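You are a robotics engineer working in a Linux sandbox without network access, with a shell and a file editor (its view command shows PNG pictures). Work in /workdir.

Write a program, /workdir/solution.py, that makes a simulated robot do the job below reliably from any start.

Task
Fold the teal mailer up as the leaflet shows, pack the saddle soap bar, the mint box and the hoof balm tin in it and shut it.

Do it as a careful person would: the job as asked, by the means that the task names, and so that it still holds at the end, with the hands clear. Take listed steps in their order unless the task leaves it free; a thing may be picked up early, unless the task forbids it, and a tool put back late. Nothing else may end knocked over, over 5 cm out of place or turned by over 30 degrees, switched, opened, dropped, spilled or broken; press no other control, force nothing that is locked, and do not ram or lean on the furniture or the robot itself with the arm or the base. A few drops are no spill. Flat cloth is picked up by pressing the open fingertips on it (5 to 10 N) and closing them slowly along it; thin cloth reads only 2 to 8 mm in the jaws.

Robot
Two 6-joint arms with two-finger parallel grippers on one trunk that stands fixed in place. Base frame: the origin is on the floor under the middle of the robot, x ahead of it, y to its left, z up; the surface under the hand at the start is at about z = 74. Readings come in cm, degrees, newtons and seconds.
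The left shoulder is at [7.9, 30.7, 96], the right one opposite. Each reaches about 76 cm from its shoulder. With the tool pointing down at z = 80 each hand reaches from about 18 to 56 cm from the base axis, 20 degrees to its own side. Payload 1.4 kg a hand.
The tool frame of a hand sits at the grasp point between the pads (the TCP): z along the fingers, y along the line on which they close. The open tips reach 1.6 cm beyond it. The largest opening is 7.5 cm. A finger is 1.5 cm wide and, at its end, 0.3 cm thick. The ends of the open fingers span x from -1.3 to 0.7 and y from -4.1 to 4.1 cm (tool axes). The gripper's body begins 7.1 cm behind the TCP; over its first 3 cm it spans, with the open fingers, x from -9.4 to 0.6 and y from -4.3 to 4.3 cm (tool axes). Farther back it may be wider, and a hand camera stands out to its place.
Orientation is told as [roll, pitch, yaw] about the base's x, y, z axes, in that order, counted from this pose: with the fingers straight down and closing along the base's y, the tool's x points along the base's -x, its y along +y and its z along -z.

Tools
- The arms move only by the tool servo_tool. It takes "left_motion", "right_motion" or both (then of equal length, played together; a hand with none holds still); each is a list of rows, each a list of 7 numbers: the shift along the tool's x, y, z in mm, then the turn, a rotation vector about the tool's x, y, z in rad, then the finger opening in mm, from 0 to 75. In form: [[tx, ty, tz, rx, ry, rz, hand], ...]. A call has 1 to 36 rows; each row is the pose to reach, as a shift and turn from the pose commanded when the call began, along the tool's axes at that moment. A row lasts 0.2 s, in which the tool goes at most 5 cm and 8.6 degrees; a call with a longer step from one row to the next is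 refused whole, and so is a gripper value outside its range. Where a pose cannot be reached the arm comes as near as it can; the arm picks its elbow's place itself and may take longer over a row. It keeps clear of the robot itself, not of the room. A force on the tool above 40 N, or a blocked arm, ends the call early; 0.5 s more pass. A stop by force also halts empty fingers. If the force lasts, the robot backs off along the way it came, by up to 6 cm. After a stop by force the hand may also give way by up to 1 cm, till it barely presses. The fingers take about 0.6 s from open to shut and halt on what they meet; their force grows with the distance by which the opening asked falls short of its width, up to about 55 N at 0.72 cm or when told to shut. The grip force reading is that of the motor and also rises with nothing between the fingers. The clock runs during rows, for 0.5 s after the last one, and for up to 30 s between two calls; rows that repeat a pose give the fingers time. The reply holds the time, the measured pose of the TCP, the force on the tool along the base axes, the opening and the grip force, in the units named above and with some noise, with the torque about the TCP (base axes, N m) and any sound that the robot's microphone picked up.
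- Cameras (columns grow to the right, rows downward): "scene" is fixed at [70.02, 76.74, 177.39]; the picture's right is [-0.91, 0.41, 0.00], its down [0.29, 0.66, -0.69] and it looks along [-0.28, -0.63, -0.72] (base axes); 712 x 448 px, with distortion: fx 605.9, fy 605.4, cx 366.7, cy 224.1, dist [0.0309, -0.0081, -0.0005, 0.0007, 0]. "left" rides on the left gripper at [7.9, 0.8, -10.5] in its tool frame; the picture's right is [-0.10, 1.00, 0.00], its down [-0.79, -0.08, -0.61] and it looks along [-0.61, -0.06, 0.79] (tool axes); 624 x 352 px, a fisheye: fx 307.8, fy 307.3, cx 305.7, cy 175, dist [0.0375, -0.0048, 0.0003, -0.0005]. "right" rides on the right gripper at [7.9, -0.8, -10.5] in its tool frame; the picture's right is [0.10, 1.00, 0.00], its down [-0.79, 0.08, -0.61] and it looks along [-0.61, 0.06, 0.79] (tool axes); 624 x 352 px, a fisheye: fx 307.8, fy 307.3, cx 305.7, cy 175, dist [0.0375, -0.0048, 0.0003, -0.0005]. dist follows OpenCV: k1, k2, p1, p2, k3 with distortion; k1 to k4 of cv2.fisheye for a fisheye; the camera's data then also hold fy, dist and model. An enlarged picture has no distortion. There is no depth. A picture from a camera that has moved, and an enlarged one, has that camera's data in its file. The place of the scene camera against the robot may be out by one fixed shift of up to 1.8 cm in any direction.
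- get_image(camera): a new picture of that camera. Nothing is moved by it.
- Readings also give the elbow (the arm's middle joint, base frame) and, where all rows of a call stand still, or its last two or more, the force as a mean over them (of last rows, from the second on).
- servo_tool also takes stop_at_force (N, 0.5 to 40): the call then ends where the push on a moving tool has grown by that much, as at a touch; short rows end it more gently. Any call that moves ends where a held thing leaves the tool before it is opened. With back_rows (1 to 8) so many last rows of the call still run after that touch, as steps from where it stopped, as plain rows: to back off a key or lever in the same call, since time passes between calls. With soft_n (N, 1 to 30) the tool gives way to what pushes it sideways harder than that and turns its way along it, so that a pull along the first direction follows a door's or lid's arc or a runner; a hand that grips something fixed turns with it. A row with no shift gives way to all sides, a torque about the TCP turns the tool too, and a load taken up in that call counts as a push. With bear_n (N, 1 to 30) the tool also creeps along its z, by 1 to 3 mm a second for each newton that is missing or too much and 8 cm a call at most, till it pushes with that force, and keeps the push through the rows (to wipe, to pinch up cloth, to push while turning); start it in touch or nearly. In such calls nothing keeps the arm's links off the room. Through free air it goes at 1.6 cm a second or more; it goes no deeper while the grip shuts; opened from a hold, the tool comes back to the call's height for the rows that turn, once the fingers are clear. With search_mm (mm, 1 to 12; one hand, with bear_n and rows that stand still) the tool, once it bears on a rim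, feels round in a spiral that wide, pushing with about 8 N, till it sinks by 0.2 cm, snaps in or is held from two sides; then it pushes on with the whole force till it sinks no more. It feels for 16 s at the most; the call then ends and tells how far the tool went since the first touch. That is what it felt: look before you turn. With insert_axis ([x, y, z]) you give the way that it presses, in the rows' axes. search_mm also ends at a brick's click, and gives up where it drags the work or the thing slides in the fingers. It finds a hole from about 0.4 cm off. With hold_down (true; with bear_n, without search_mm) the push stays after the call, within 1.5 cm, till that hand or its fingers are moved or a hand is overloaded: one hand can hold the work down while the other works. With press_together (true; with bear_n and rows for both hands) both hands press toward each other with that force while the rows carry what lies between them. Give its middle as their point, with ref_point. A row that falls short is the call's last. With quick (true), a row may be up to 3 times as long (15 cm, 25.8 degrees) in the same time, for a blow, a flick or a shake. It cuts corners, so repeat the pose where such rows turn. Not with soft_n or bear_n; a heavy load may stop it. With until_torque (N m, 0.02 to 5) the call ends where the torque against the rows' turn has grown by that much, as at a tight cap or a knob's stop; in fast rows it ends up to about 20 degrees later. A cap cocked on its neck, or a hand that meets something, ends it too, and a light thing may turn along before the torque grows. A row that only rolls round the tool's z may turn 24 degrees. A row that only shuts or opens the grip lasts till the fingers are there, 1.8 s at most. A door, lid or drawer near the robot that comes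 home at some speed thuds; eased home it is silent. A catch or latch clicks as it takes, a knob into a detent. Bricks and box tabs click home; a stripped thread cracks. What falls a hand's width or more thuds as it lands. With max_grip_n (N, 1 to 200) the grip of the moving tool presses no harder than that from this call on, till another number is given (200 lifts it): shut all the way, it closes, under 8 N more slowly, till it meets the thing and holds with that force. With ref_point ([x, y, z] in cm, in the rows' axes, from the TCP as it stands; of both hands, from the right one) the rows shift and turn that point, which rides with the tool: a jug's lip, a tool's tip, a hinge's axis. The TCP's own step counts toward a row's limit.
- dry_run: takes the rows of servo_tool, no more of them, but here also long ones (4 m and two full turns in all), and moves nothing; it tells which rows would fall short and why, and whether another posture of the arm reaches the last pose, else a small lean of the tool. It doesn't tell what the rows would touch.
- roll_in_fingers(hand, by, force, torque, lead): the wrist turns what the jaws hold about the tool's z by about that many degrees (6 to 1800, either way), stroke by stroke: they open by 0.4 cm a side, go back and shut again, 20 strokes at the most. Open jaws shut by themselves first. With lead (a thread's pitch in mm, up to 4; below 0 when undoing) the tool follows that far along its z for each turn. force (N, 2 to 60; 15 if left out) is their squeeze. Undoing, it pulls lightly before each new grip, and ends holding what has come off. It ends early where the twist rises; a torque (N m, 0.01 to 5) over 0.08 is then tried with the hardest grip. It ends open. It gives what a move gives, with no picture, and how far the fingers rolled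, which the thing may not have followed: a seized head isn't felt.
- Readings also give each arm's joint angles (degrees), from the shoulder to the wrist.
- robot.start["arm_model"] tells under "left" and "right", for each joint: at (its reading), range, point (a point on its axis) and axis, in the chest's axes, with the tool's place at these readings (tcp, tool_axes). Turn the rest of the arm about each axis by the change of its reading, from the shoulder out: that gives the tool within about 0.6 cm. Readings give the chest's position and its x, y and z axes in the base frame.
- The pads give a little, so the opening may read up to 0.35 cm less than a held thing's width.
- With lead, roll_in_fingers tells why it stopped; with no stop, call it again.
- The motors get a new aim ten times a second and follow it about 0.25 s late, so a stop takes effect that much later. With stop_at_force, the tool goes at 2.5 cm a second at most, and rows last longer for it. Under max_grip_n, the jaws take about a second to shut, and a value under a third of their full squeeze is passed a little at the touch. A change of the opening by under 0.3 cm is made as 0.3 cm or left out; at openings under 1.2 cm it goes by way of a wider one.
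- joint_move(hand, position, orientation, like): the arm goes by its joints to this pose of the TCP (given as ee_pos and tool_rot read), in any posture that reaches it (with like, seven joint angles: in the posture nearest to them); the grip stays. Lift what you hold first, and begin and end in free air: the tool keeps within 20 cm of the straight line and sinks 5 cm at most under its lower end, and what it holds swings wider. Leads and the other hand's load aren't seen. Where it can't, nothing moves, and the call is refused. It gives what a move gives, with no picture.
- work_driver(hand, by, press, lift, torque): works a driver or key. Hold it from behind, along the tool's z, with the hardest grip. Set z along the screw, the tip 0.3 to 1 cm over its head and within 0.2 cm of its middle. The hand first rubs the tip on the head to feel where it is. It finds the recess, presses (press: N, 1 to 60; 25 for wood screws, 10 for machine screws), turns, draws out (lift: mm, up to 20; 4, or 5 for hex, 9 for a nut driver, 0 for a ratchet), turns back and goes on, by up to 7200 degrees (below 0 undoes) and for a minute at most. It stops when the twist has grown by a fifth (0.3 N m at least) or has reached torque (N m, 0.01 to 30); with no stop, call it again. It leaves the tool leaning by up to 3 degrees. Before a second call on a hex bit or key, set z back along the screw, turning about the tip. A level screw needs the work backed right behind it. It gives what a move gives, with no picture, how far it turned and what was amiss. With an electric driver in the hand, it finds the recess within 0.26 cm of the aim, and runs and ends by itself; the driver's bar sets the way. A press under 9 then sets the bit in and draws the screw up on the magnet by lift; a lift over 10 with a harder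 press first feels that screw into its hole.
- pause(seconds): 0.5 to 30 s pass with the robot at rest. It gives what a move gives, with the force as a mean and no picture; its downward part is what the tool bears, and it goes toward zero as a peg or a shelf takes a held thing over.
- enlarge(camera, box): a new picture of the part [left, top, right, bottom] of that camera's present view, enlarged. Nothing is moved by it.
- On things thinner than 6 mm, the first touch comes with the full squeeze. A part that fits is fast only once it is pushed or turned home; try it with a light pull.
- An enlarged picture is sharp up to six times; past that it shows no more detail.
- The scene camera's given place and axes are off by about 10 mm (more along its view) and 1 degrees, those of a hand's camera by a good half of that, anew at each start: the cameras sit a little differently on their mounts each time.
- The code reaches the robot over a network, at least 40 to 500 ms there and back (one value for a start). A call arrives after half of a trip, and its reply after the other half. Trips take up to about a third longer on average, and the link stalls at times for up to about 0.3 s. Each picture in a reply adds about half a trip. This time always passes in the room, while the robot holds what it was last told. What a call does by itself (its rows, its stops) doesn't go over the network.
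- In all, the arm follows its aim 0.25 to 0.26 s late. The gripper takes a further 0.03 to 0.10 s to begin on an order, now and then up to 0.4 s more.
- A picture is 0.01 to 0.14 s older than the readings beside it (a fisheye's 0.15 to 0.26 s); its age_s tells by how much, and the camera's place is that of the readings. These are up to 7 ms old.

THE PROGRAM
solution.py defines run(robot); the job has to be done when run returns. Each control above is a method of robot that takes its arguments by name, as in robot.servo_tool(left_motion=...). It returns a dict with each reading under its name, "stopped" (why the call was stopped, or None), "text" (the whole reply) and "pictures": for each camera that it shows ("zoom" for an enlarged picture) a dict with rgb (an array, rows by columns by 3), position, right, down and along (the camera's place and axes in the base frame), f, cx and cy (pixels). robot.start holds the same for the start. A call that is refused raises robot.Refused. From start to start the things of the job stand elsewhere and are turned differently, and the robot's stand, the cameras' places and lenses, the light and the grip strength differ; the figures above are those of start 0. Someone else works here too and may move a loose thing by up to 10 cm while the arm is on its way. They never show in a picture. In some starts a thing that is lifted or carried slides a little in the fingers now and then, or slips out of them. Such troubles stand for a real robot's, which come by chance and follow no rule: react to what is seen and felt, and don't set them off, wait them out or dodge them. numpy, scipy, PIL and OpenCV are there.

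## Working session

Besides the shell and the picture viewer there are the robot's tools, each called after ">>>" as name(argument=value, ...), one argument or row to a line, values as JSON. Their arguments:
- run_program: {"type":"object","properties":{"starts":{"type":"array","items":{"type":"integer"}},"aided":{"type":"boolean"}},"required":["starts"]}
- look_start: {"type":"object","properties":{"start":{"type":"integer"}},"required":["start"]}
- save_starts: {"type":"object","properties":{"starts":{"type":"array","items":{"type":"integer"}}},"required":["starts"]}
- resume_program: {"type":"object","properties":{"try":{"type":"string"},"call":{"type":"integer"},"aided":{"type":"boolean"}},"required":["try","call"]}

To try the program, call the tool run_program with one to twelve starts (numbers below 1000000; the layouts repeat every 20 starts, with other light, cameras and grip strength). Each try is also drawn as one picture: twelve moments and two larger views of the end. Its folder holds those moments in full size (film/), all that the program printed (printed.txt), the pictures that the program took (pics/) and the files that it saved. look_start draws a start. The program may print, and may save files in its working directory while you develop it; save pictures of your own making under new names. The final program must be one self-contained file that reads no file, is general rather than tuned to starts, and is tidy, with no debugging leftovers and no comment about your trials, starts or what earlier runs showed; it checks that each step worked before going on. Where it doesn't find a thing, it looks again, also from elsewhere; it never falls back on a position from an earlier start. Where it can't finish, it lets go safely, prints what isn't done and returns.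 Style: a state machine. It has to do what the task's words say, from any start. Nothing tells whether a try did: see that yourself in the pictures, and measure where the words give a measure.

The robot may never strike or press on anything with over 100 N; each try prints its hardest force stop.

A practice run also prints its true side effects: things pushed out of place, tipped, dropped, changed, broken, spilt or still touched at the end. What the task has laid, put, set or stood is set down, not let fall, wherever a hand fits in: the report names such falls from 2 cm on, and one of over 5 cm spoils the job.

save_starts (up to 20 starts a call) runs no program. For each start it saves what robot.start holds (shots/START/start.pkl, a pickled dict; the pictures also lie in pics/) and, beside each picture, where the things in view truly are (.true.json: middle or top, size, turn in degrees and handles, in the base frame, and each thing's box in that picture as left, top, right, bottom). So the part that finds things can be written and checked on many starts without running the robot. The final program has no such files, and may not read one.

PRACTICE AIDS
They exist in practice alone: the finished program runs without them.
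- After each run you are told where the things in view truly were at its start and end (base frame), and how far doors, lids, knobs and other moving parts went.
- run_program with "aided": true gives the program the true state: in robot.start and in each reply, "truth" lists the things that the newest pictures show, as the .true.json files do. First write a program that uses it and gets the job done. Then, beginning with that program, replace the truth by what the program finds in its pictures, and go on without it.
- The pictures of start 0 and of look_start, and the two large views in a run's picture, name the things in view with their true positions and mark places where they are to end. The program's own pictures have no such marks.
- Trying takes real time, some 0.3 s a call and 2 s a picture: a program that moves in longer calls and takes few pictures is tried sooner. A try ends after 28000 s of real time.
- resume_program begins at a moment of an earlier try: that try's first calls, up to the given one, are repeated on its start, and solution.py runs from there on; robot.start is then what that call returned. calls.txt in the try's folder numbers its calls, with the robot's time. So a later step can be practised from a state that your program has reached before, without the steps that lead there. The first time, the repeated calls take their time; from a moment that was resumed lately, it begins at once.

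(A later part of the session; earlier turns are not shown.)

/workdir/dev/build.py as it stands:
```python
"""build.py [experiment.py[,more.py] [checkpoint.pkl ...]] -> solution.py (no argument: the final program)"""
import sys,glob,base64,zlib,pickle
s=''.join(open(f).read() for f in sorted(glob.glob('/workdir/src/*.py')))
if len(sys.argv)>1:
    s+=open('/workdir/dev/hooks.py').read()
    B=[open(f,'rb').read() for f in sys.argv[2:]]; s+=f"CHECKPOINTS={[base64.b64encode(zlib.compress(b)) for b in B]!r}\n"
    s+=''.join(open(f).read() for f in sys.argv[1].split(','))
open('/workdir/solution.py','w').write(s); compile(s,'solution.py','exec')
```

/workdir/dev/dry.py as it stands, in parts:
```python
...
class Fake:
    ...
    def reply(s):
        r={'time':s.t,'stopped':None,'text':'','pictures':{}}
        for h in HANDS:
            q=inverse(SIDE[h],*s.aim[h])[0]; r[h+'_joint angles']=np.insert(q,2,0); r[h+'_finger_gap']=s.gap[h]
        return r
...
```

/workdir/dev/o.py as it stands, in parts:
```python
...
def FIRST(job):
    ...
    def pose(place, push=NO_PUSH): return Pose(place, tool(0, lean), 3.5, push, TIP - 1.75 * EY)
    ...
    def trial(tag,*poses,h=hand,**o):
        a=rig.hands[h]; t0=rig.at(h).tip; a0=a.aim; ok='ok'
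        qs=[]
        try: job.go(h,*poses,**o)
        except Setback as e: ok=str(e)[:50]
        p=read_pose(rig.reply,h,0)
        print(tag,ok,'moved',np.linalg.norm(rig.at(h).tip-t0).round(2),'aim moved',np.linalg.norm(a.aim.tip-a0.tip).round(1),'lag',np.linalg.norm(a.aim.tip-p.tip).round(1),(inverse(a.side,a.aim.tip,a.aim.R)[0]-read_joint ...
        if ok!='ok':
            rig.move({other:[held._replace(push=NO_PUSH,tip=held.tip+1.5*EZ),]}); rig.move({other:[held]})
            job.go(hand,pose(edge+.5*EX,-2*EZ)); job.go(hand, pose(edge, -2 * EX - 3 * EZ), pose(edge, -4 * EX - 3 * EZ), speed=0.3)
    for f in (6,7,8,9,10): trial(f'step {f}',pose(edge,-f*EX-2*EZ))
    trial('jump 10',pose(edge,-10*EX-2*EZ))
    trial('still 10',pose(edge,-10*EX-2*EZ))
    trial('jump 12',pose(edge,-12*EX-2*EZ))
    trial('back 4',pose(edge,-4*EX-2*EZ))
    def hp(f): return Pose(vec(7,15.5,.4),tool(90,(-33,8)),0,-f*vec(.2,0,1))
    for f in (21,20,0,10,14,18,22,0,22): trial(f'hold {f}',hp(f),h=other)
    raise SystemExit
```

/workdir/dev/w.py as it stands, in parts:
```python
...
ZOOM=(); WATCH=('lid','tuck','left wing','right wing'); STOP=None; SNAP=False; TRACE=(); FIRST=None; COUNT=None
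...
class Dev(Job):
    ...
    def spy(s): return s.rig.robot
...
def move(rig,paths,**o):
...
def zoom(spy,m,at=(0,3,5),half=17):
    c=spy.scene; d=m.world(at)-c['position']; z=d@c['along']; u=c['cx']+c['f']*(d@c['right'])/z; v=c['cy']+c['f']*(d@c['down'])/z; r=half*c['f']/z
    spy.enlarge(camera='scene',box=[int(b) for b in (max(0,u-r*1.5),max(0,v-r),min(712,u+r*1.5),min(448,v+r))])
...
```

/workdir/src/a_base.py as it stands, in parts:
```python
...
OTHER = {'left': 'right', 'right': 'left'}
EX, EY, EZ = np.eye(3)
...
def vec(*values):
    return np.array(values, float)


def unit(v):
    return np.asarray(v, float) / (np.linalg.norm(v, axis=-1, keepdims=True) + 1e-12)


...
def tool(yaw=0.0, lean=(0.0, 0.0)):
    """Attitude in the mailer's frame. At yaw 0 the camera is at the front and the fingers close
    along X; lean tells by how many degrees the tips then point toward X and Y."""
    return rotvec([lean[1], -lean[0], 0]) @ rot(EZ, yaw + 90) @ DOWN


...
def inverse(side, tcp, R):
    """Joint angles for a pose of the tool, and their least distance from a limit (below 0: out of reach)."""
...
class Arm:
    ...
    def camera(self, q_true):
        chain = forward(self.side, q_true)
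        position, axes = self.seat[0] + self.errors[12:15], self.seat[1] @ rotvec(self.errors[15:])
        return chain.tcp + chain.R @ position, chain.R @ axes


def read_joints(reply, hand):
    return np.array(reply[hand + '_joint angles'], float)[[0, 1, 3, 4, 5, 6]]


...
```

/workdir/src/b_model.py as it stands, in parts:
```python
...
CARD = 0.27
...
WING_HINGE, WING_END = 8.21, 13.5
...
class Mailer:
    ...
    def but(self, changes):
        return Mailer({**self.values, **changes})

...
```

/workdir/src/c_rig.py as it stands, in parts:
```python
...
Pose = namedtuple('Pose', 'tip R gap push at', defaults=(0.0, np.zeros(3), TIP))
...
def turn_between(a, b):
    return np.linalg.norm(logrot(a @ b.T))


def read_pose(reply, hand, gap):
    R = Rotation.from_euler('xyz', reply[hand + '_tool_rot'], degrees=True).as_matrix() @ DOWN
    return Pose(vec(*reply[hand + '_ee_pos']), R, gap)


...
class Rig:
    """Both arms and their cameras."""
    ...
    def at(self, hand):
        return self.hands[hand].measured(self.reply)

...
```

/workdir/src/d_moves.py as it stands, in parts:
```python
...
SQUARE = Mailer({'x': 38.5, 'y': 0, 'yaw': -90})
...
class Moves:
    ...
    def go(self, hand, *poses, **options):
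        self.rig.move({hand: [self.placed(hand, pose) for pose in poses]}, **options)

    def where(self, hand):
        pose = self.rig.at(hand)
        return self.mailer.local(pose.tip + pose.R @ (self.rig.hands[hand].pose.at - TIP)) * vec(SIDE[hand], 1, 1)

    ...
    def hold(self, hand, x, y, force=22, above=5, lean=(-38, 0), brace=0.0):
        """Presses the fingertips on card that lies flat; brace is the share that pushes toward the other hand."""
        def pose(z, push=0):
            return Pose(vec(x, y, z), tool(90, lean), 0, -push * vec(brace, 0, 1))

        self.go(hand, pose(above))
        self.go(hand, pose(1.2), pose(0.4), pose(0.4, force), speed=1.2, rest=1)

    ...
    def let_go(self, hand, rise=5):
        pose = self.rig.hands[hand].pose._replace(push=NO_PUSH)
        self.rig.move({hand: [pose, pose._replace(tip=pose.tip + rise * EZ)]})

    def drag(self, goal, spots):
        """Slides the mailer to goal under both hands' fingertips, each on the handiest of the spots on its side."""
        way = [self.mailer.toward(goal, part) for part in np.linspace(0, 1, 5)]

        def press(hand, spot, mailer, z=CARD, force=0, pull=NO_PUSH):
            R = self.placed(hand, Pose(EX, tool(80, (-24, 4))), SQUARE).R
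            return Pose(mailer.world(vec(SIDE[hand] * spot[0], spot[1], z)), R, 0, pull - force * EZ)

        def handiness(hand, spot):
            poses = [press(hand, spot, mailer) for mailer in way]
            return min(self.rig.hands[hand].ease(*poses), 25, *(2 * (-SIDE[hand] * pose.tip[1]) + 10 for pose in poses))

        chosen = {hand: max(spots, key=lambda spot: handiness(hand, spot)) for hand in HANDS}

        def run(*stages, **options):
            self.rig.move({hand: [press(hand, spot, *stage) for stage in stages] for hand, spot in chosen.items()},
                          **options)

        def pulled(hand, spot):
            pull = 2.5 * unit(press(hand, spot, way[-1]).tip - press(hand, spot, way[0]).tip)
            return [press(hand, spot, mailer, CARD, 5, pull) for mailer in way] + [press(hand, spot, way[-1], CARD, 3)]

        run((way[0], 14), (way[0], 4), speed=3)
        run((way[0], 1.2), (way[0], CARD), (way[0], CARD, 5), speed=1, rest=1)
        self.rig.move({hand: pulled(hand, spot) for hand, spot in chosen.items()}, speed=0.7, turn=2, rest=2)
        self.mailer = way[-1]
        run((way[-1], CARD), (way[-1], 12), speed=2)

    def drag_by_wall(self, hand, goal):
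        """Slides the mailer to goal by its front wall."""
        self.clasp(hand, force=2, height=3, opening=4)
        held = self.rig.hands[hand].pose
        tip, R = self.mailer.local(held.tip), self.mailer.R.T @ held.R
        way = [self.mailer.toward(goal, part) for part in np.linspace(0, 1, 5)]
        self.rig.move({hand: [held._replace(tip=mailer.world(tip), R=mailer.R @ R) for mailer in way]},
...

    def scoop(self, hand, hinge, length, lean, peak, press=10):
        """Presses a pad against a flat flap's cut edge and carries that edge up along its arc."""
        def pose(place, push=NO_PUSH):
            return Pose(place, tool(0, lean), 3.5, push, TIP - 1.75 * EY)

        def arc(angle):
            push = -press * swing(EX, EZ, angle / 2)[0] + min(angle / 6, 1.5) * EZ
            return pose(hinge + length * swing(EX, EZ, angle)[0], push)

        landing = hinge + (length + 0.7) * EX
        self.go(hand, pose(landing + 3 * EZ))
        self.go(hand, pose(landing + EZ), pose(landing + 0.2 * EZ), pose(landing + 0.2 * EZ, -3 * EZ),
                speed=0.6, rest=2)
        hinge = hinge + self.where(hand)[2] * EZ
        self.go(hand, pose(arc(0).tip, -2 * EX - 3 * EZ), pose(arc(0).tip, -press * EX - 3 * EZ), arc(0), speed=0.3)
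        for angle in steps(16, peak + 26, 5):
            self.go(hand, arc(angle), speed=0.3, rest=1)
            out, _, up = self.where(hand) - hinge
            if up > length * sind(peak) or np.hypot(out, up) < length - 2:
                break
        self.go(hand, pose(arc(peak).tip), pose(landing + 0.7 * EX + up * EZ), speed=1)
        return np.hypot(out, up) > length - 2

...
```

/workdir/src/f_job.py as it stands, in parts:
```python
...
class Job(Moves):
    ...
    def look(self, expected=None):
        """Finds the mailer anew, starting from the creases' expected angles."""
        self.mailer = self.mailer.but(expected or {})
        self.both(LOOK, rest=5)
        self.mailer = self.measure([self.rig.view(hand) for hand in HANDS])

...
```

```bash
cd /workdir; grep -v '^   !' runs/089_start10/log.txt | cut -c1-220
```

```text
step 6 ok moved 0.16 aim moved 1.7 lag 3.4 [ 1.9  1.7 -1.5 -2.9 -4.6  1.7]
step 7 ok moved 0.11 aim moved 0.7 lag 4.0 [ 2.2  1.5 -1.  -3.7 -5.6  1.9]
step 8 ok moved 0.1 aim moved 0.7 lag 4.6 [ 2.4  1.4 -1.1 -4.2 -6.6  2.1]
step 9 ok moved 0.03 aim moved 0.7 lag 5.2 [ 2.8  1.3 -1.2 -4.7 -7.5  2.4]
step 10 ok moved 0.09 aim moved 0.7 lag 5.8 [ 3.   1.3 -1.3 -5.2 -8.4  2.6]
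jump 10 ok moved 0.01 aim moved 0.0 lag 5.8 [ 3.   1.3 -1.3 -5.2 -8.4  2.5]
still 10 ok moved 0.0 aim moved 0.0 lag 5.8 [ 3.   1.3 -1.3 -5.2 -8.4  2.5]
jump 12 ok moved 0.14 aim moved 1.4 lag 7.0 [  3.6   1.2  -1.4  -6.1 -10.4   3. ]
back 4 ok moved 0.48 aim moved 5.5 lag 2.2 [ 1.3  1.5 -0.7 -2.3 -2.8  1.2]
hold 21 ok moved 0.0 aim moved 0.0 lag 12.0 [1.5 8.4 4.2 4.5 2.6 0.2]
hold 20 ok moved 0.08 aim moved 0.5 lag 11.6 [1.4 8.1 4.1 4.2 2.5 0.2]
hold 0 ok moved 0.54 aim moved 11.3 lag 1.1 [ 0.1  0.9  0.6 -1.3  1.  -0.5]
hold 10 ok moved 0.15 aim moved 5.8 lag 6.5 [ 0.7  4.6  2.4  1.6  1.8 -0.2]
hold 14 ok moved 0.08 aim moved 2.3 lag 8.6 [ 1.   6.   3.1  2.8  2.1 -0. ]
hold 18 ok moved 0.17 aim moved 2.2 lag 10.7 [1.2 7.4 3.6 4.  2.4 0.1]
hold 22 ok moved 0.4 aim moved 2.2 lag 12.4 [1.5 8.9 4.  5.  2.8 0.3]
hold 0 ok moved 0.86 aim moved 12.4 lag 1.1 [ 0.1  1.   0.5 -1.1  1.1 -0.5]
hold 22 ok moved 0.9 aim moved 12.4 lag 12.4 [1.5 8.8 4.1 4.9 2.8 0.3]
```

```bash
cd /workdir; python3 - <<'E'
s=open('dev/o.py').read()
a=s.index("    for f in (6,7,8,9,10)")
s=s[:a]+'''    for f in (6,8,9,10,12):
        trial(f'load {f}',pose(edge,-f*EX-2*EZ)); trial(f'level {f}',pose(edge,-f*EX)); trial(f'up {f}',pose(edge+.35*EZ,-f*EX+.3*EZ)); trial(f'up2 {f}',pose(edge+.7*EZ,-f*EX+.6*EZ))
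        trial('down',pose(edge,-4*EX-3*EZ),rest=2)
    trial('off',pose(edge+EX),pose(edge+EX+6*EZ))
    job.let_go(other,3)
    def hp(f,z=.4): return Pose(vec(5.5,-1.5,z),tool(90,(-38,12)),0,-f*vec(0,0,1))
    job.go(other,hp(0,3)); job.go(other,hp(0),speed=1)
    for f in (20,23,25,27,29,31): trial(f'hold {f}',hp(f),h=other)
    raise SystemExit
'''
s=s.replace("        try: job.go(h,*poses,**o)\n","        p0=read_pose(rig.reply,h,0); sent=[]; _r=a.row; a.row=lambda aim:(sent.append(aim),_r(aim))[1]\n        try: job.go(h,*poses,**o)\n")
s=s.replace("        p=read_pose(rig.reply,h,0)\n        print(tag","        del a.row; p=read_pose(rig.reply,h,0) if ok=='ok' else p0\n        print(tag")
s=s.replace("'aim moved',np.linalg.norm(a.aim.tip-a0.tip).round(1),'lag',np.linalg.norm(a.aim.tip-p.tip).round(1),(inverse(a.side,a.aim.tip,a.aim.R)[0]-read_joints(rig.reply,h)).round(1))","'lag',np.linalg.norm(sent[-1].tip-p.tip).round(1),(sent[-1].tip-p.tip).round(1),round(turn_between(sent[-1].R,p.R)),'F',rig.reply[h+'_contact_force'])")
s=s.replace("        if ok!='ok':\n","        if ok!='ok' and h==other: raise SystemExit\n        if ok!='ok':\n")
open('dev/o.py','w').write(s)
E
python3 dev/build.py dev/w.py,dev/o.py runs/086_start10/ck_115.pkl
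```

```text
(no output)
```

>>> resume_program(
  try="086_start10",
  call=115,
)

```text
start 10: the program ran to its end; ended at 318 s after 53 calls; force stops 0; side effects: prize box is still touched; picture: runs/090_start10/film.png
truly, at the start (base frame, cm): teal mailer middle [37.2, 0.3, 74.1], turned -128.0 degrees; saddle soap bar middle [48.9, 30.4, 74.9], turned 56.0 degrees; teal mailer inside top [37.5, 0.1, 74.3], turned -128.0 degrees; mint box middle [60.0, 27.3, 74.8], turned 177.0 degrees; hoof balm tin middle [60.9, -21.6, 74.9], turned 68.0 degrees; teal mailer right outer wall middle [29.5, -9.5, 74.1], turned to -0.0 degrees (shut 90.0, open 0.0); teal mailer right wall top middle [27.3, -12.2, 74.1], turned to -0.0 degrees (shut 90.0, open 0.0); teal mailer right front ear middle [23.8, -3.5, 74.1], turned to -0.0 degrees (shut 90.0, open 0.0); teal mailer right inner wall middle [25.2, -14.9, 74.1], turned to -0.0 degrees (shut 90.0, open 0.0); teal mailer right back ear middle [36.7, -13.5, 74.1], turned to 0.0 degrees (shut 90.0, open 0.0); teal mailer front wall middle [30.7, 5.5, 74.1], turned to 0.0 degrees (shut 90.0, open 0.0); teal mailer back wall middle [43.7, -4.8, 74.1], turned to -0.0 degrees (shut 90.0, open 0.0); teal mailer right lid wing middle [43.6, -18.1, 74.1], turned to 0.0 degrees (shut 90.0, open 0.0); teal mailer lid middle [50.1, -9.8, 74.1], turned to -0.0 degrees (shut 90.0, open 0.0); teal mailer left front ear middle [37.8, 14.2, 74.1], turned to -0.0 degrees (shut 90.0, open 0.0); teal mailer left outer wall middle [45.0, 10.2, 74.1], turned to -0.0 degrees (shut 90.0, open 0.0)
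truly, at the end (base frame, cm): teal mailer middle [39.5, 2.0, 74.1], turned -90.0 degrees; saddle soap bar middle [48.9, 30.4, 74.9], turned 56.0 degrees; teal mailer inside top [39.9, 2.0, 74.3], turned -90.0 degrees; mint box middle [60.0, 27.3, 74.8], turned 177.0 degrees; hoof balm tin middle [58.1, -26.0, 74.9], turned 64.0 degrees; teal mailer left outer wall middle [39.5, 14.5, 74.2], turned to 0.0 degrees (shut 90.0, open 0.0); teal mailer left front ear middle [31.3, 13.3, 74.2], turned to 0.0 degrees (shut 90.0, open 0.0); teal mailer right lid wing middle [55.9, -8.5, 74.2], turned to 0.9 degrees (shut 90.0, open 0.0); teal mailer front wall middle [31.2, 2.0, 74.2], turned to 0.0 degrees (shut 90.0, open 0.0); teal mailer left wall top middle [39.5, 18.0, 74.2], turned to 0.1 degrees (shut 90.0, open 0.0); teal mailer right back ear middle [47.6, -9.3, 74.2], turned to 0.0 degrees (shut 90.0, open 0.0); teal mailer left back ear middle [47.6, 13.2, 74.2], turned to 0.1 degrees (shut 90.0, open 0.0); teal mailer left inner wall middle [39.5, 21.4, 74.2], turned to 0.0 degrees (shut 90.0, open 0.0); teal mailer back wall middle [47.8, 2.0, 74.2], turned to -0.0 degrees (shut 90.0, open 0.0); teal mailer lid middle [55.9, 2.0, 74.1], turned to 0.0 degrees (shut 90.0, open 0.0); teal mailer tuck flap middle [63.7, 2.0, 74.2], turned to 0.0 degrees (shut 90.0, open 0.0)
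truly, parts that move: teal mailer right outer wall turns from 90 (shut) to 0 (open) degrees: -0 at the start, -0 to -0 on the way, 0 at the end; teal mailer right wall top turns from 90 (shut) to 0 (open) degrees: -0 at the start, -0 to 0.4 on the way, 0.4 at the end; teal mailer right front ear turns from 90 (shut) to 0 (open) degrees: -0 at the start, -0 to -0 on the way, 0 at the end; teal mailer right inner wall turns from 90 (shut) to 0 (open) degrees: -0 at the start, -0 to -0 on the way, -0 at the end; teal mailer right back ear turns from 90 (shut) to 0 (open) degrees: 0 at the start, 0 to 0 on the way, 0 at the end; teal mailer front wall turns from 90 (shut) to 0 (open) degrees: 0 at the start, 0 to 0 on the way, 0 at the end; teal mailer back wall turns from 90 (shut) to 0 (open) degrees: -0 at the start, -0 to -0 on the way, -0 at the end; teal mailer right lid wing turns from 90 (shut) to 0 (open) degrees: 0 at the start, 0 to 4.7 on the way, 0.9 at the end
```

```bash
cd /workdir; grep -v '^   !' runs/090_start10/log.txt | cut -c1-220
```

```text
load 6 ok moved 0.45 lag 3.4 [-0.1  3.4 -0.1] 6 F [-5.1, -7.0, 3.3]
level 6 ok moved 0.09 lag 3.7 [0.4 3.6 0.7] 6 F [-6.7, -7.4, 0.7]
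up 6 ok moved 0.17 lag 4.9 [0.7 3.8 3.1] 8 F [-1.9, -6.5, -1.9]
up2 6 ok moved 0.24 lag 5.2 [0.7 3.8 3.5] 8 F [3.0, -4.2, -1.8]
down ok moved 0.47 lag 2.7 [-1.   1.8 -1.8] 3 F [0.0, -3.3, 6.8]
load 8 ok moved 0.26 lag 4.4 [-0.8  4.3 -0.5] 8 F [-0.1, -6.2, 5.7]
level 8 ok moved 0.05 lag 4.6 [-0.3  4.5  0.3] 8 F [-1.3, -6.6, 5.2]
up 8 ok moved 0.05 lag 5.7 [0.2 4.8 3.1] 9 F [-0.1, -5.9, -0.4]
up2 8 ok moved 0.24 lag 6.4 [0.7 5.  3.9] 10 F [-1.6, -7.1, -3.0]
down ok moved 0.45 lag 2.7 [-1.   1.8 -1.8] 3 F [-0.2, -2.5, 6.7]
load 9 ok moved 0.25 lag 4.9 [-0.8  4.8 -0.3] 9 F [-0.4, -6.8, 7.0]
level 9 ok moved 0.06 lag 5.2 [-0.3  5.1  0.6] 10 F [-3.1, -8.6, 4.3]
up 9 ok moved 0.14 lag 6.3 [0.1 5.4 3.3] 11 F [0.5, -7.2, -1.3]
up2 9 ok moved 0.11 lag 7.0 [0.6 5.5 4.3] 11 F [-2.7, -8.2, -2.0]
down ok moved 0.42 lag 2.7 [-1.   1.8 -1.8] 3 F [2.4, -2.6, 8.0]
load 10 ok moved 0.36 lag 5.5 [-0.9  5.4 -0. ] 10 F [-2.4, -8.0, 7.4]
level 10 ok moved 0.08 lag 5.7 [-0.4  5.7  0.8] 11 F [0.4, -7.9, 5.0]
up 10 ok moved 0.1 lag 6.9 [-0.   5.9  3.6] 12 F [5.9, -6.0, -0.6]
up2 10 stopped in row 1 (right hand): the arm was blocked moved 0.32 lag 7.7 [0.5 6.1 4.7] 12 F [0.3, -0.4, -0.4]
down ok moved 0.0 lag 2.4 [-0.8  2.1 -1. ] 3 F [-5.0, -6.6, 2.6]
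load 12 ok moved 0.49 lag 7.0 [-0.9  6.8  1.2] 13 F [-4.9, -13.5, 2.2]
level 12 ok moved 0.14 lag 7.4 [-0.4  7.1  2.1] 13 F [-2.5, -12.4, 1.7]
up 12 stopped in row 1 (right hand): the arm was blocked moved 0.52 lag 8.8 [0.2 7.4 4.9] 15 F [0.6, 0.0, 0.2]
up2 12 stopped in row 4 (right hand): the arm was blocked moved 0.62 lag 9.5 [0.5 7.6 5.6] 15 F [0.7, 0.0, -0.3]
down ok moved 0.0 lag 2.2 [-0.8  1.7 -1.1] 3 F [-5.4, -5.9, 2.4]
off ok moved 6.14 lag 1.6 [ 0.3 -0.7  1.4] 1 F [-0.6, -0.1, -2.1]
hold 20 ok moved 1.04 lag 10.8 [-7.7  5.7 -5.1] 21 F [-2.4, 1.4, 26.1]
hold 23 ok moved 0.05 lag 12.4 [-8.9  6.6 -5.5] 24 F [-1.4, 1.8, 29.2]
hold 25 ok moved 0.04 lag 13.4 [-9.8  7.2 -5.7] 26 F [-2.8, 1.7, 31.0]
hold 27 ok moved 0.1 lag 14.4 [-10.7   7.8  -5.8] 28 F [-2.0, 2.0, 32.1]
hold 29 ok moved 0.04 lag 15.4 [-11.5   8.3  -6. ] 30 F [-1.1, 2.1, 33.5]
hold 31 ok moved 0.03 lag 16.4 [-12.3   8.9  -6.1] 32 F [-1.9, 1.2, 35.5]
```

```bash
cd /workdir
cat > dev/o.py <<'E'
COUNT=0
def FIRST(job):
    rig=job.rig
    lead,other=job.lead,OTHER[job.lead]
    job.go(lead, Pose(vec(20, 10, 12), tool(10, (-15, 12)), 3.5))
    _s=Rig.send
    def send(rig,aims,o):
        try: return _s(rig,aims,o)
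        finally:
            if lead in aims[-1]: print('    lag',np.linalg.norm(aims[-1][lead].tip-read_pose(rig.reply,lead,0).tip).round(1),job.where(lead).round(2))
    Rig.send=send
    for press in (4.5,6,7.5):
        job.hold(other, 7, 15.5, 21, 3, (-33, 8), 0.2)
        try: r=job.scoop(lead, vec(WING_HINGE, 17.2, 0), WING_END - WING_HINGE, (-10, 15), 24,press)
        except Setback as e: r=e
        zoom(rig.robot,job.mailer,(12,14,3),20); print(press,r,rig.robot.new.get('teal mailer right lid wing',{}).get('now'))
        Rig.send=_s
        job.go(lead,Pose(vec(12,17.2,5),tool(0,(-10,15)),0)); job.go(lead,Pose(vec(12,17.2,.3),tool(0,(-10,15)),0,-6*EZ),speed=1,rest=20); job.let_go(lead,5)
        zoom(rig.robot,job.mailer,(12,14,3),20); print('  flat',rig.robot.new.get('teal mailer right lid wing',{}).get('now'))
        Rig.send=send
    raise SystemExit
E
python3 dev/build.py dev/w.py,dev/o.py runs/086_start10/ck_115.pkl
```

```text
(no output)
```

>>> resume_program(
  try="086_start10",
  call=115,
  aided=true,
)

```text
start 10: the program ran to its end; ended at 332 s after 46 calls; force stops 0; side effects: prize box lid is still touched; picture: runs/091_start10/film.png
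truly, at the start (base frame, cm): teal mailer middle [37.2, 0.3, 74.1], turned -128.0 degrees; saddle soap bar middle [48.9, 30.4, 74.9], turned 56.0 degrees; teal mailer inside top [37.5, 0.1, 74.3], turned -128.0 degrees; mint box middle [60.0, 27.3, 74.8], turned 177.0 degrees; hoof balm tin middle [60.9, -21.6, 74.9], turned 68.0 degrees; teal mailer right outer wall middle [29.5, -9.5, 74.1], turned to -0.0 degrees (shut 90.0, open 0.0); teal mailer right wall top middle [27.3, -12.2, 74.1], turned to -0.0 degrees (shut 90.0, open 0.0); teal mailer right front ear middle [23.8, -3.5, 74.1], turned to -0.0 degrees (shut 90.0, open 0.0); teal mailer right inner wall middle [25.2, -14.9, 74.1], turned to -0.0 degrees (shut 90.0, open 0.0); teal mailer right back ear middle [36.7, -13.5, 74.1], turned to 0.0 degrees (shut 90.0, open 0.0); teal mailer front wall middle [30.7, 5.5, 74.1], turned to 0.0 degrees (shut 90.0, open 0.0); teal mailer back wall middle [43.7, -4.8, 74.1], turned to -0.0 degrees (shut 90.0, open 0.0); teal mailer right lid wing middle [43.6, -18.1, 74.1], turned to 0.0 degrees (shut 90.0, open 0.0); teal mailer lid middle [50.1, -9.8, 74.1], turned to -0.0 degrees (shut 90.0, open 0.0); teal mailer left front ear middle [37.8, 14.2, 74.1], turned to -0.0 degrees (shut 90.0, open 0.0); teal mailer left outer wall middle [45.0, 10.2, 74.1], turned to -0.0 degrees (shut 90.0, open 0.0)
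truly, at the end (base frame, cm): teal mailer middle [38.2, 2.3, 74.2], turned -89.0 degrees; saddle soap bar middle [48.9, 30.4, 74.9], turned 56.0 degrees; teal mailer inside top [38.6, 2.4, 74.3], turned -89.0 degrees; mint box middle [60.0, 27.3, 74.8], turned 177.0 degrees; hoof balm tin middle [58.1, -26.0, 74.9], turned 64.0 degrees; teal mailer left lid wing middle [54.4, 13.1, 74.2], turned to 0.2 degrees (shut 90.0, open 0.0); teal mailer right lid wing middle [54.8, -7.9, 74.4], turned to 5.7 degrees (shut 90.0, open 0.0); teal mailer lid middle [54.6, 2.6, 74.1], turned to 0.0 degrees (shut 90.0, open 0.0); teal mailer left back ear middle [46.1, 13.7, 74.2], turned to 0.1 degrees (shut 90.0, open 0.0); teal mailer back wall middle [46.5, 2.5, 74.2], turned to -0.0 degrees (shut 90.0, open 0.0); teal mailer tuck flap middle [62.4, 2.8, 74.2], turned to 0.1 degrees (shut 90.0, open 0.0); teal mailer right back ear middle [46.5, -8.8, 74.2], turned to 0.0 degrees (shut 90.0, open 0.0); teal mailer left outer wall middle [37.9, 14.8, 74.2], turned to 0.0 degrees (shut 90.0, open 0.0); teal mailer left wall top middle [37.9, 18.3, 74.2], turned to 0.1 degrees (shut 90.0, open 0.0); teal mailer right outer wall middle [38.4, -10.2, 74.2], turned to -0.0 degrees (shut 90.0, open 0.0); teal mailer right wall top middle [38.4, -13.6, 74.2], turned to 0.4 degrees (shut 90.0, open 0.0)
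truly, parts that move: teal mailer right outer wall turns from 90 (shut) to 0 (open) degrees: -0 at the start, -0 to -0 on the way, -0 at the end; teal mailer right wall top turns from 90 (shut) to 0 (open) degrees: -0 at the start, -0 to 0.4 on the way, 0.4 at the end; teal mailer right front ear turns from 90 (shut) to 0 (open) degrees: -0 at the start, -0 to -0 on the way, 0 at the end; teal mailer right inner wall turns from 90 (shut) to 0 (open) degrees: -0 at the start, -0 to -0 on the way, -0 at the end; teal mailer right back ear turns from 90 (shut) to 0 (open) degrees: 0 at the start, 0 to 0 on the way, 0 at the end; teal mailer front wall turns from 90 (shut) to 0 (open) degrees: 0 at the start, 0 to 0 on the way, 0 at the end; teal mailer back wall turns from 90 (shut) to 0 (open) degrees: -0 at the start, -0 to -0 on the way, -0 at the end; teal mailer right lid wing turns from 90 (shut) to 0 (open) degrees: 0 at the start, 0 to 28.3 on the way, 5.7 at the end
```

```bash
cd /workdir; grep -v '^   !' runs/091_start10/log.txt | cut -c1-220
```

```text
    lag 0.8 [14.32 17.3   3.17]
    lag 2.5 [14.47 17.02  0.01]
    lag 2.7 [13.06 16.92  0.11]
    lag 4.6 [12.98 16.95  1.  ]
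    lag 4.7 [12.96 16.99  1.32]
    lag 4.7 [12.87 16.96  1.57]
    lag 4.8 [12.76 16.97  1.89]
    lag 4.3 [12.44 16.99  2.76]
    lag 1.5 [15.01 17.1   2.29]
4.5 True 9.0
  flat 5.7
    lag 1.6 [14.38 17.16  3.34]
    lag 2.5 [14.52 17.06 -0.04]
    lag 3.4 [12.74 16.97  0.06]
    lag 5.0 [12.56 17.07  1.16]
    lag 4.9 [12.38 17.02  1.53]
    lag 4.8 [12.25 17.02  1.9 ]
    lag 4.8 [12.13 17.03  2.15]
    lag 1.6 [15.01 16.88  1.55]
6 True 9.3
  flat 5.7
    lag 1.7 [14.27 17.07  3.41]
    lag 2.5 [14.41 16.98 -0.04]
    lag 4.2 [12.39 16.93  0.2 ]
    lag 5.6 [12.25 16.98  1.18]
    lag 5.4 [12.06 16.96  1.63]
    lag 5.2 [11.85 16.97  2.2 ]
    lag 1.4 [15.   17.05  1.81]
7.5 True 9.9
  flat 5.7
```

```bash
cd /workdir; sed -i 's/def scoop(self, hand, hinge, length, lean, peak, press=10):/def scoop(self, hand, hinge, length, lean, peak, press=7):/' src/d_moves.py
cat > dev/o.py <<'E'
COUNT=0; TRACE=('drag',); SNAP='z'; WATCH=()
def FIRST(job):
    for g in (SQUARE,SQUARE.but({'x':32,'y':3,'yaw':-105}),SQUARE):
        job.drag(g,[(12.5, 0), (19, 0),(11, 8), (10.5, 17)]); job.look()
    raise SystemExit
E
python3 dev/build.py dev/w.py,dev/o.py runs/086_start10/ck_115.pkl
```

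```text
(no output)
```

>>> resume_program(
  try="086_start10",
  call=115,
  aided=true,
)

```text
start 10: the program ran to its end; ended at 303 s after 33 calls; force stops 0; side effects: none; picture: runs/092_start10/film.png
truly, at the start (base frame, cm): teal mailer middle [37.2, 0.3, 74.1], turned -128.0 degrees; saddle soap bar middle [48.9, 30.4, 74.9], turned 56.0 degrees; teal mailer inside top [37.5, 0.1, 74.3], turned -128.0 degrees; mint box middle [60.0, 27.3, 74.8], turned 177.0 degrees; hoof balm tin middle [60.9, -21.6, 74.9], turned 68.0 degrees; teal mailer right outer wall middle [29.5, -9.5, 74.1], turned to -0.0 degrees (shut 90.0, open 0.0); teal mailer right wall top middle [27.3, -12.2, 74.1], turned to -0.0 degrees (shut 90.0, open 0.0); teal mailer right front ear middle [23.8, -3.5, 74.1], turned to -0.0 degrees (shut 90.0, open 0.0); teal mailer right inner wall middle [25.2, -14.9, 74.1], turned to -0.0 degrees (shut 90.0, open 0.0); teal mailer right back ear middle [36.7, -13.5, 74.1], turned to 0.0 degrees (shut 90.0, open 0.0); teal mailer front wall middle [30.7, 5.5, 74.1], turned to 0.0 degrees (shut 90.0, open 0.0); teal mailer back wall middle [43.7, -4.8, 74.1], turned to -0.0 degrees (shut 90.0, open 0.0); teal mailer right lid wing middle [43.6, -18.1, 74.1], turned to 0.0 degrees (shut 90.0, open 0.0); teal mailer lid middle [50.1, -9.8, 74.1], turned to -0.0 degrees (shut 90.0, open 0.0); teal mailer left front ear middle [37.8, 14.2, 74.1], turned to -0.0 degrees (shut 90.0, open 0.0); teal mailer left outer wall middle [45.0, 10.2, 74.1], turned to -0.0 degrees (shut 90.0, open 0.0)
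truly, at the end (base frame, cm): teal mailer middle [38.2, 2.9, 74.2], turned -90.0 degrees; saddle soap bar middle [48.9, 30.4, 74.9], turned 56.0 degrees; teal mailer inside top [38.6, 2.9, 74.3], turned -90.0 degrees; mint box middle [60.0, 27.3, 74.8], turned 177.0 degrees; hoof balm tin middle [58.1, -26.0, 74.9], turned 64.0 degrees; teal mailer right wall top middle [38.2, -13.0, 74.2], turned to 0.5 degrees (shut 90.0, open 0.0); teal mailer right outer wall middle [38.2, -9.6, 74.1], turned to -0.0 degrees (shut 90.0, open 0.0); teal mailer right inner wall middle [38.2, -16.4, 74.2], turned to -0.0 degrees (shut 90.0, open 0.0); teal mailer left outer wall middle [38.2, 15.4, 74.2], turned to -0.0 degrees (shut 90.0, open 0.0); teal mailer left front ear middle [30.1, 14.2, 74.2], turned to 0.0 degrees (shut 90.0, open 0.0); teal mailer left wall top middle [38.2, 18.9, 74.2], turned to 0.2 degrees (shut 90.0, open 0.0); teal mailer right front ear middle [30.1, -8.3, 74.2], turned to 0.0 degrees (shut 90.0, open 0.0); teal mailer left inner wall middle [38.2, 22.3, 74.2], turned to 0.0 degrees (shut 90.0, open 0.0); teal mailer right back ear middle [46.4, -8.3, 74.2], turned to 0.0 degrees (shut 90.0, open 0.0); teal mailer left back ear middle [46.4, 14.2, 74.2], turned to 0.0 degrees (shut 90.0, open 0.0); teal mailer front wall middle [29.9, 2.9, 74.2], turned to 0.0 degrees (shut 90.0, open 0.0)
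truly, parts that move: teal mailer right outer wall turns from 90 (shut) to 0 (open) degrees: -0 at the start, -0 to -0 on the way, -0 at the end; teal mailer right wall top turns from 90 (shut) to 0 (open) degrees: -0 at the start, -0 to 0.5 on the way, 0.5 at the end; teal mailer right front ear turns from 90 (shut) to 0 (open) degrees: -0 at the start, -0 to -0 on the way, 0 at the end; teal mailer right inner wall turns from 90 (shut) to 0 (open) degrees: -0 at the start, -0 to -0 on the way, -0 at the end; teal mailer right back ear turns from 90 (shut) to 0 (open) degrees: 0 at the start, 0 to 0 on the way, 0 at the end; teal mailer front wall turns from 90 (shut) to 0 (open) degrees: 0 at the start, 0 to 0 on the way, 0 at the end; teal mailer back wall turns from 90 (shut) to 0 (open) degrees: -0 at the start, -0 to -0 on the way, -0 at the end; teal mailer right lid wing turns from 90 (shut) to 0 (open) degrees: 0 at the start, 0 to 0 on the way, 0 at the end
```

```bash
cd /workdir; grep -v '^   !' runs/092_start10/log.txt | cut -c1-220
```

```text
    116 run l tip=[12.5 -0.3  3.7] e=[ 0.  -0.3 -0.3] dR=[-0.  0. -1.] g=0.00
    116 run r tip=[12.6 -0.4  3.8] e=[ 0.1 -0.4 -0.2] dR=[-1. -0.  1.] g=3.37
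        M(38.9,2.4,74.2,-91) 
    118 run l tip=[12.6 -0.4  0.4] e=[ 0.1 -0.4  0.1] dR=[-0.  0. -1.] g=0.00
    118 run r tip=[12.5 -0.3  0.5] e=[ 0.  -0.3  0.2] dR=[-0. -0.  1.] g=0.00
        M(38.9,2.4,74.1,-91) 
    120 drag l tip=[12.5 -0.5  0.3] e=[0.2 0.1 0. ] dR=[1. 1. 0.] g=0.00
    120 drag r tip=[12.6 -0.1  0.5] e=[-0.1 -1.1  0.3] dR=[-3.  0.  0.] g=0.00
        M(38.9,2.4,74.1,-90) 
    122 run l tip=[12.5  0.5 12. ] e=[-0.   0.5  0. ] dR=[1. 0. 1.] g=0.00
    122 run r tip=[11.9  0.3 12.2] e=[-0.6  0.3  0.2] dR=[1. 2. 1.] g=0.00
        M(38.9,2.4,74.2,-90) 
  saw a0.89 M(38.4,0.2,-94)  | [ 0.02 -0.03 -0.1 ] 
    127 run l tip=[12.6 -0.6  3.8] e=[ 0.1 -0.6 -0.2] dR=[-1.  0. -1.] g=0.00
    127 run r tip=[12.8 -0.6  3.8] e=[ 0.3 -0.6 -0.2] dR=[-1. -0.  0.] g=3.33
        M(38.9,2.4,74.2,-90) 
    129 run l tip=[12.5 -0.4  0.3] e=[-0.  -0.4  0.1] dR=[-0.  0. -1.] g=0.00
    129 run r tip=[12.5 -0.2  0.5] e=[ 0.  -0.2  0.3] dR=[0. 0. 1.] g=0.00
        M(38.9,2.4,74.1,-90) 
    131 drag l tip=[14.5 -4.1  0.3] e=[-0.1  0.   0. ] dR=[ 0. -0. -1.] g=0.00
    131 drag r tip=[10.1 -7.6  0.8] e=[0.2 1.4 0.6] dR=[ 3. -0. -1.] g=0.00
        M(34.2,4.4,74.1,-97) 
    133 run l tip=[12.4  0.7 12.2] e=[-0.1  0.7  0.2] dR=[ 2. -1. -1.] g=0.00
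    133 run r tip=[12.2  0.9 12.3] e=[-0.3  0.9  0.3] dR=[ 2.  1. -1.] g=0.00
        M(34.2,4.4,74.2,-97) 
  saw a0.89 M(33.8,2.5,-100)  | [0.09 0.22 0.34] 
    138 run l tip=[12.6 -0.1  3.9] e=[ 0.1 -0.1 -0.1] dR=[ 0.  1. -0.] g=0.00
    138 run r tip=[12.6 -0.3  3.7] e=[ 0.1 -0.3 -0.3] dR=[-0.  0.  1.] g=2.71
        M(34.2,4.4,74.2,-97) 
    140 run l tip=[12.7 -0.4  0.4] e=[ 0.2 -0.4  0.1] dR=[-0.  1. -1.] g=0.00
    140 run r tip=[12.7 -0.5  0.6] e=[ 0.2 -0.5  0.4] dR=[-1. -0.  1.] g=0.07
        M(34.2,4.4,74.1,-97) 
    142 drag l tip=[11.2  2.6  0.3] e=[ 0.5 -0.3  0. ] dR=[-1.  1.  1.] g=0.00
    142 drag r tip=[13.6  6.3  0.6] e=[-0.3 -1.   0.3] dR=[-2.  1.  0.] g=0.00
        M(38.2,2.9,74.1,-90) 
    144 run l tip=[12.5  0.7 12.2] e=[-0.   0.7  0.2] dR=[1. 0. 1.] g=0.00
    144 run r tip=[11.9  0.2 12.2] e=[-0.6  0.2  0.2] dR=[1. 2. 1.] g=0.03
        M(38.2,2.9,74.2,-90) 
  saw a0.89 M(37.7,0.8,-93)  | [0.02 0.02 0.25] 
```

```bash
cd /workdir; python3 - <<'E'
p='src/d_moves.py'; s=open(p).read()
old=s[s.index("        def pulled(hand, spot):"):s.index("        self.mailer = way[-1]\n        run((way[-1], CARD), (way[-1], 12)")]
new='''        def pulled(hand, spot):
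            pull = 2.5 * unit(press(hand, spot, way[-1]).tip - press(hand, spot, way[0]).tip)
            return [press(hand, spot, mailer, CARD, 5, pull) for mailer in way]

        def lags():
            return np.array([arm.pose.tip - self.rig.at(hand).tip for hand, arm in self.rig.hands.items()]) * vec(1, 1, 0)

        run((way[0], 14), (way[0], 4), speed=3)
        run((way[0], 1.2), (way[0], CARD), (way[0], CARD, 5), speed=1, rest=1)
        landing = lags()
        self.rig.move({hand: pulled(hand, spot) for hand, spot in chosen.items()}, speed=0.7, turn=2, rest=2)
        for _ in range(4):
            if np.abs(lags() - landing).max() > 0.35:
                self.rig.move({hand: [arm.pose._replace(push=arm.pose.push + 2 * lag)]
                               for (hand, arm), lag in zip(self.rig.hands.items(), lags() - landing)}, rest=2)
'''
s=s.replace(old,new)
open(p,'w').write(s)
E
cat > dev/o.py <<'E'
COUNT=1; TRACE=('front_wall','fold_ear','roll_side','lock_side','raise_side','right_back_wall','close'); SNAP='z'; ZOOM=((0,2,5),15)
WATCH=('front','back','lid','tuck','left wing','right wing','left back ear','left front ear','left outer','left top','left inner')
def FIRST(job):
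    global WATCH
    n=job.spy.n
    WATCH={147:('front','left front ear'),132:('back','left back ear','left front ear'),251:('back','left outer','left top','left inner','left back ear','left front ear'),389:('back','lid','tuck','left wing','right wing')}[n]
E
python3 dev/build.py dev/w.py,dev/o.py runs/086_start5/ck_147.pkl runs/086_start14/ck_132.pkl runs/086_start14/ck_251.pkl runs/086_start17/ck_389.pkl
```

```text
(no output)
```

>>> resume_program(
  try="086_start5",
  call=147,
  aided=true,
)

```text
start 5: the program ran to its end; ended at 351 s after 12 calls; force stops 1, the hardest at 40 N; side effects: none; picture: runs/093_start5/film.png
truly, at the start (base frame, cm): teal mailer middle [28.3, 13.3, 74.1], turned -108.0 degrees; saddle soap bar middle [25.3, 42.3, 74.9], turned 120.0 degrees; teal mailer inside top [28.7, 13.2, 74.3], turned -108.0 degrees; mint box middle [46.2, 44.2, 74.8], turned 177.0 degrees; hoof balm tin middle [38.7, -12.9, 74.9], turned -73.0 degrees; teal mailer right outer wall middle [24.4, 1.4, 74.1], turned to -0.0 degrees (shut 90.0, open 0.0); teal mailer left front ear middle [24.1, 26.5, 74.1], turned to -0.0 degrees (shut 90.0, open 0.0); teal mailer right wall top middle [23.3, -1.9, 74.1], turned to -0.0 degrees (shut 90.0, open 0.0); teal mailer right back ear middle [32.6, 0.0, 74.1], turned to 0.0 degrees (shut 90.0, open 0.0); teal mailer right inner wall middle [22.3, -5.1, 74.1], turned to -0.0 degrees (shut 90.0, open 0.0); teal mailer left wall top middle [33.4, 28.5, 74.1], turned to -0.0 degrees (shut 90.0, open 0.0); teal mailer left outer wall middle [32.3, 25.2, 74.1], turned to -0.0 degrees (shut 90.0, open 0.0); teal mailer left inner wall middle [34.4, 31.7, 74.1], turned to -0.0 degrees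 (shut 90.0, open 0.0); teal mailer right front ear middle [17.1, 5.2, 74.1], turned to -0.0 degrees (shut 90.0, open 0.0); teal mailer right lid wing middle [40.6, -1.9, 74.1], turned to 0.0 degrees (shut 90.0, open 0.0); teal mailer back wall middle [36.2, 10.7, 74.1], turned to -0.0 degrees (shut 90.0, open 0.0)
truly, at the end (base frame, cm): teal mailer middle [38.3, 0.3, 74.1], turned -91.0 degrees; saddle soap bar middle [25.3, 42.3, 74.9], turned 120.0 degrees; teal mailer inside top [38.7, 0.3, 74.3], turned -91.0 degrees; mint box middle [46.2, 44.2, 74.8], turned 177.0 degrees; hoof balm tin middle [51.1, -29.3, 74.9], turned -99.0 degrees; teal mailer right lid wing middle [46.5, -10.3, 84.4], turned to 8.7 degrees (shut 90.0, open 0.0); teal mailer left lid wing middle [47.2, 10.6, 84.2], turned to 1.2 degrees (shut 90.0, open 0.0); teal mailer left front ear middle [30.6, 11.8, 75.2], turned to 1.3 degrees (shut 90.0, open 0.0); teal mailer right front ear middle [30.0, -10.7, 75.2], turned to 0.0 degrees (shut 90.0, open 0.0); teal mailer right wall top middle [37.9, -15.7, 74.2], turned to 0.6 degrees (shut 90.0, open 0.0); teal mailer right outer wall middle [38.0, -12.2, 74.2], turned to 0.0 degrees (shut 90.0, open 0.0); teal mailer left wall top middle [38.6, 16.3, 74.2], turned to 0.4 degrees (shut 90.0, open 0.0); teal mailer right back ear middle [44.6, -10.7, 77.1], turned to -35.6 degrees (shut 90.0, open 0.0); teal mailer left outer wall middle [38.5, 12.8, 74.2], turned to 0.0 degrees (shut 90.0, open 0.0); teal mailer right inner wall middle [37.8, -19.1, 74.2], turned to -0.0 degrees (shut 90.0, open 0.0); teal mailer left inner wall middle [38.7, 19.7, 74.2], turned to 0.2 degrees (shut 90.0, open 0.0)
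truly, parts that move: teal mailer right outer wall turns from 90 (shut) to 0 (open) degrees: -0 at the start, -0 to 3.1 on the way, 0 at the end; teal mailer left front ear turns from 90 (shut) to 0 (open) degrees: -0 at the start, -0 to 1.4 on the way, 1.3 at the end; teal mailer right wall top turns from 90 (shut) to 0 (open) degrees: -0 at the start, -0 to 0.6 on the way, 0.6 at the end; teal mailer right back ear turns from 90 (shut) to 0 (open) degrees: 0 at the start, -69.1 to 0 on the way, -35.6 at the end; teal mailer right inner wall turns from 90 (shut) to 0 (open) degrees: -0 at the start, -0 to -0 on the way, -0 at the end; teal mailer left wall top turns from 90 (shut) to 0 (open) degrees: -0 at the start, -0 to 0.4 on the way, 0.4 at the end; teal mailer left outer wall turns from 90 (shut) to 0 (open) degrees: -0 at the start, -0 to 3.2 on the way, 0 at the end; teal mailer left inner wall turns from 90 (shut) to 0 (open) degrees: -0 at the start, -0 to 0.2 on the way, 0.2 at the end
```

>>> resume_program(
  try="086_start14",
  call=132,
  aided=true,
)

```text
start 14: the program ran to its end; ended at 371 s after 28 calls; force stops 0; side effects: none; picture: runs/094_start14/film.png
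truly, at the start (base frame, cm): teal mailer middle [25.6, 11.7, 74.1], turned -61.0 degrees; saddle soap bar middle [40.1, 39.2, 74.9], turned 44.0 degrees; teal mailer inside top [25.9, 11.9, 74.3], turned -61.0 degrees; mint box middle [56.0, 42.5, 74.8], turned -89.0 degrees; hoof balm tin middle [21.3, -24.8, 74.9], turned -38.0 degrees; teal mailer right outer wall middle [31.6, 0.7, 74.1], turned to -0.0 degrees (shut 90.0, open 0.0); teal mailer right front ear middle [23.9, -2.1, 74.1], turned to -0.0 degrees (shut 90.0, open 0.0); teal mailer right wall top middle [33.3, -2.3, 74.1], turned to -0.0 degrees (shut 90.0, open 0.0); teal mailer right inner wall middle [34.9, -5.3, 74.1], turned to -0.0 degrees (shut 90.0, open 0.0); teal mailer front wall middle [18.3, 7.7, 74.1], turned to 0.0 degrees (shut 90.0, open 0.0); teal mailer right back ear middle [38.1, 5.8, 74.1], turned to 0.0 degrees (shut 90.0, open 0.0); teal mailer left lid wing middle [34.8, 28.8, 74.1], turned to 0.0 degrees (shut 90.0, open 0.0); teal mailer back wall middle [32.8, 15.7, 74.1], turned to -0.0 degrees (shut 90.0, open 0.0); teal mailer left back ear middle [27.2, 25.5, 74.1], turned to 0.0 degrees (shut 90.0, open 0.0); teal mailer lid middle [39.9, 19.6, 74.1], turned to -0.0 degrees (shut 90.0, open 0.0); teal mailer right lid wing middle [45.0, 10.4, 74.1], turned to 0.0 degrees (shut 90.0, open 0.0)
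truly, at the end (base frame, cm): teal mailer middle [38.1, 1.2, 74.2], turned -89.0 degrees; saddle soap bar middle [40.1, 39.2, 74.9], turned 44.0 degrees; teal mailer inside top [38.5, 1.2, 74.3], turned -89.0 degrees; mint box middle [56.0, 42.5, 74.8], turned -89.0 degrees; hoof balm tin middle [21.3, -24.8, 74.9], turned -38.0 degrees; teal mailer right front ear middle [32.3, -10.1, 77.1], turned to -19.0 degrees (shut 90.0, open 0.0); teal mailer left front ear middle [35.0, 9.9, 77.2], turned to 96.7 degrees (shut 90.0, open 0.0); teal mailer right lid wing middle [48.4, -9.1, 83.8], turned to 10.0 degrees (shut 90.0, open 0.0); teal mailer left lid wing middle [48.3, 11.9, 83.5], turned to 1.3 degrees (shut 90.0, open 0.0); teal mailer left back ear middle [43.0, 12.4, 77.3], turned to 20.4 degrees (shut 90.0, open 0.0); teal mailer right wall top middle [38.4, -14.8, 74.2], turned to 0.1 degrees (shut 90.0, open 0.0); teal mailer right outer wall middle [38.3, -11.3, 74.2], turned to 0.0 degrees (shut 90.0, open 0.0); teal mailer left wall top middle [37.8, 17.2, 74.2], turned to 0.4 degrees (shut 90.0, open 0.0); teal mailer left outer wall middle [37.9, 13.7, 74.2], turned to 0.0 degrees (shut 90.0, open 0.0); teal mailer right inner wall middle [38.4, -18.2, 74.2], turned to 0.0 degrees (shut 90.0, open 0.0); teal mailer left inner wall middle [37.8, 20.6, 74.2], turned to 0.2 degrees (shut 90.0, open 0.0)
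truly, parts that move: teal mailer right outer wall turns from 90 (shut) to 0 (open) degrees: -0 at the start, -0.1 to 3 on the way, 0 at the end; teal mailer right front ear turns from 90 (shut) to 0 (open) degrees: -0 at the start, -40.6 to -0 on the way, -19 at the end; teal mailer right wall top turns from 90 (shut) to 0 (open) degrees: -0 at the start, -0 to 0.1 on the way, 0.1 at the end; teal mailer right inner wall turns from 90 (shut) to 0 (open) degrees: -0 at the start, -0 to -0 on the way, 0 at the end; teal mailer front wall turns from 90 (shut) to 0 (open) degrees: 0 at the start, 0 to 150.1 on the way, 88.7 at the end; teal mailer right back ear turns from 90 (shut) to 0 (open) degrees: 0 at the start, -60.6 to 0 on the way, -29 at the end; teal mailer left lid wing turns from 90 (shut) to 0 (open) degrees: 0 at the start, 0 to 2.5 on the way, 1.3 at the end; teal mailer back wall turns from 90 (shut) to 0 (open) degrees: -0 at the start, -0.2 to 155.9 on the way, 77 at the end
```

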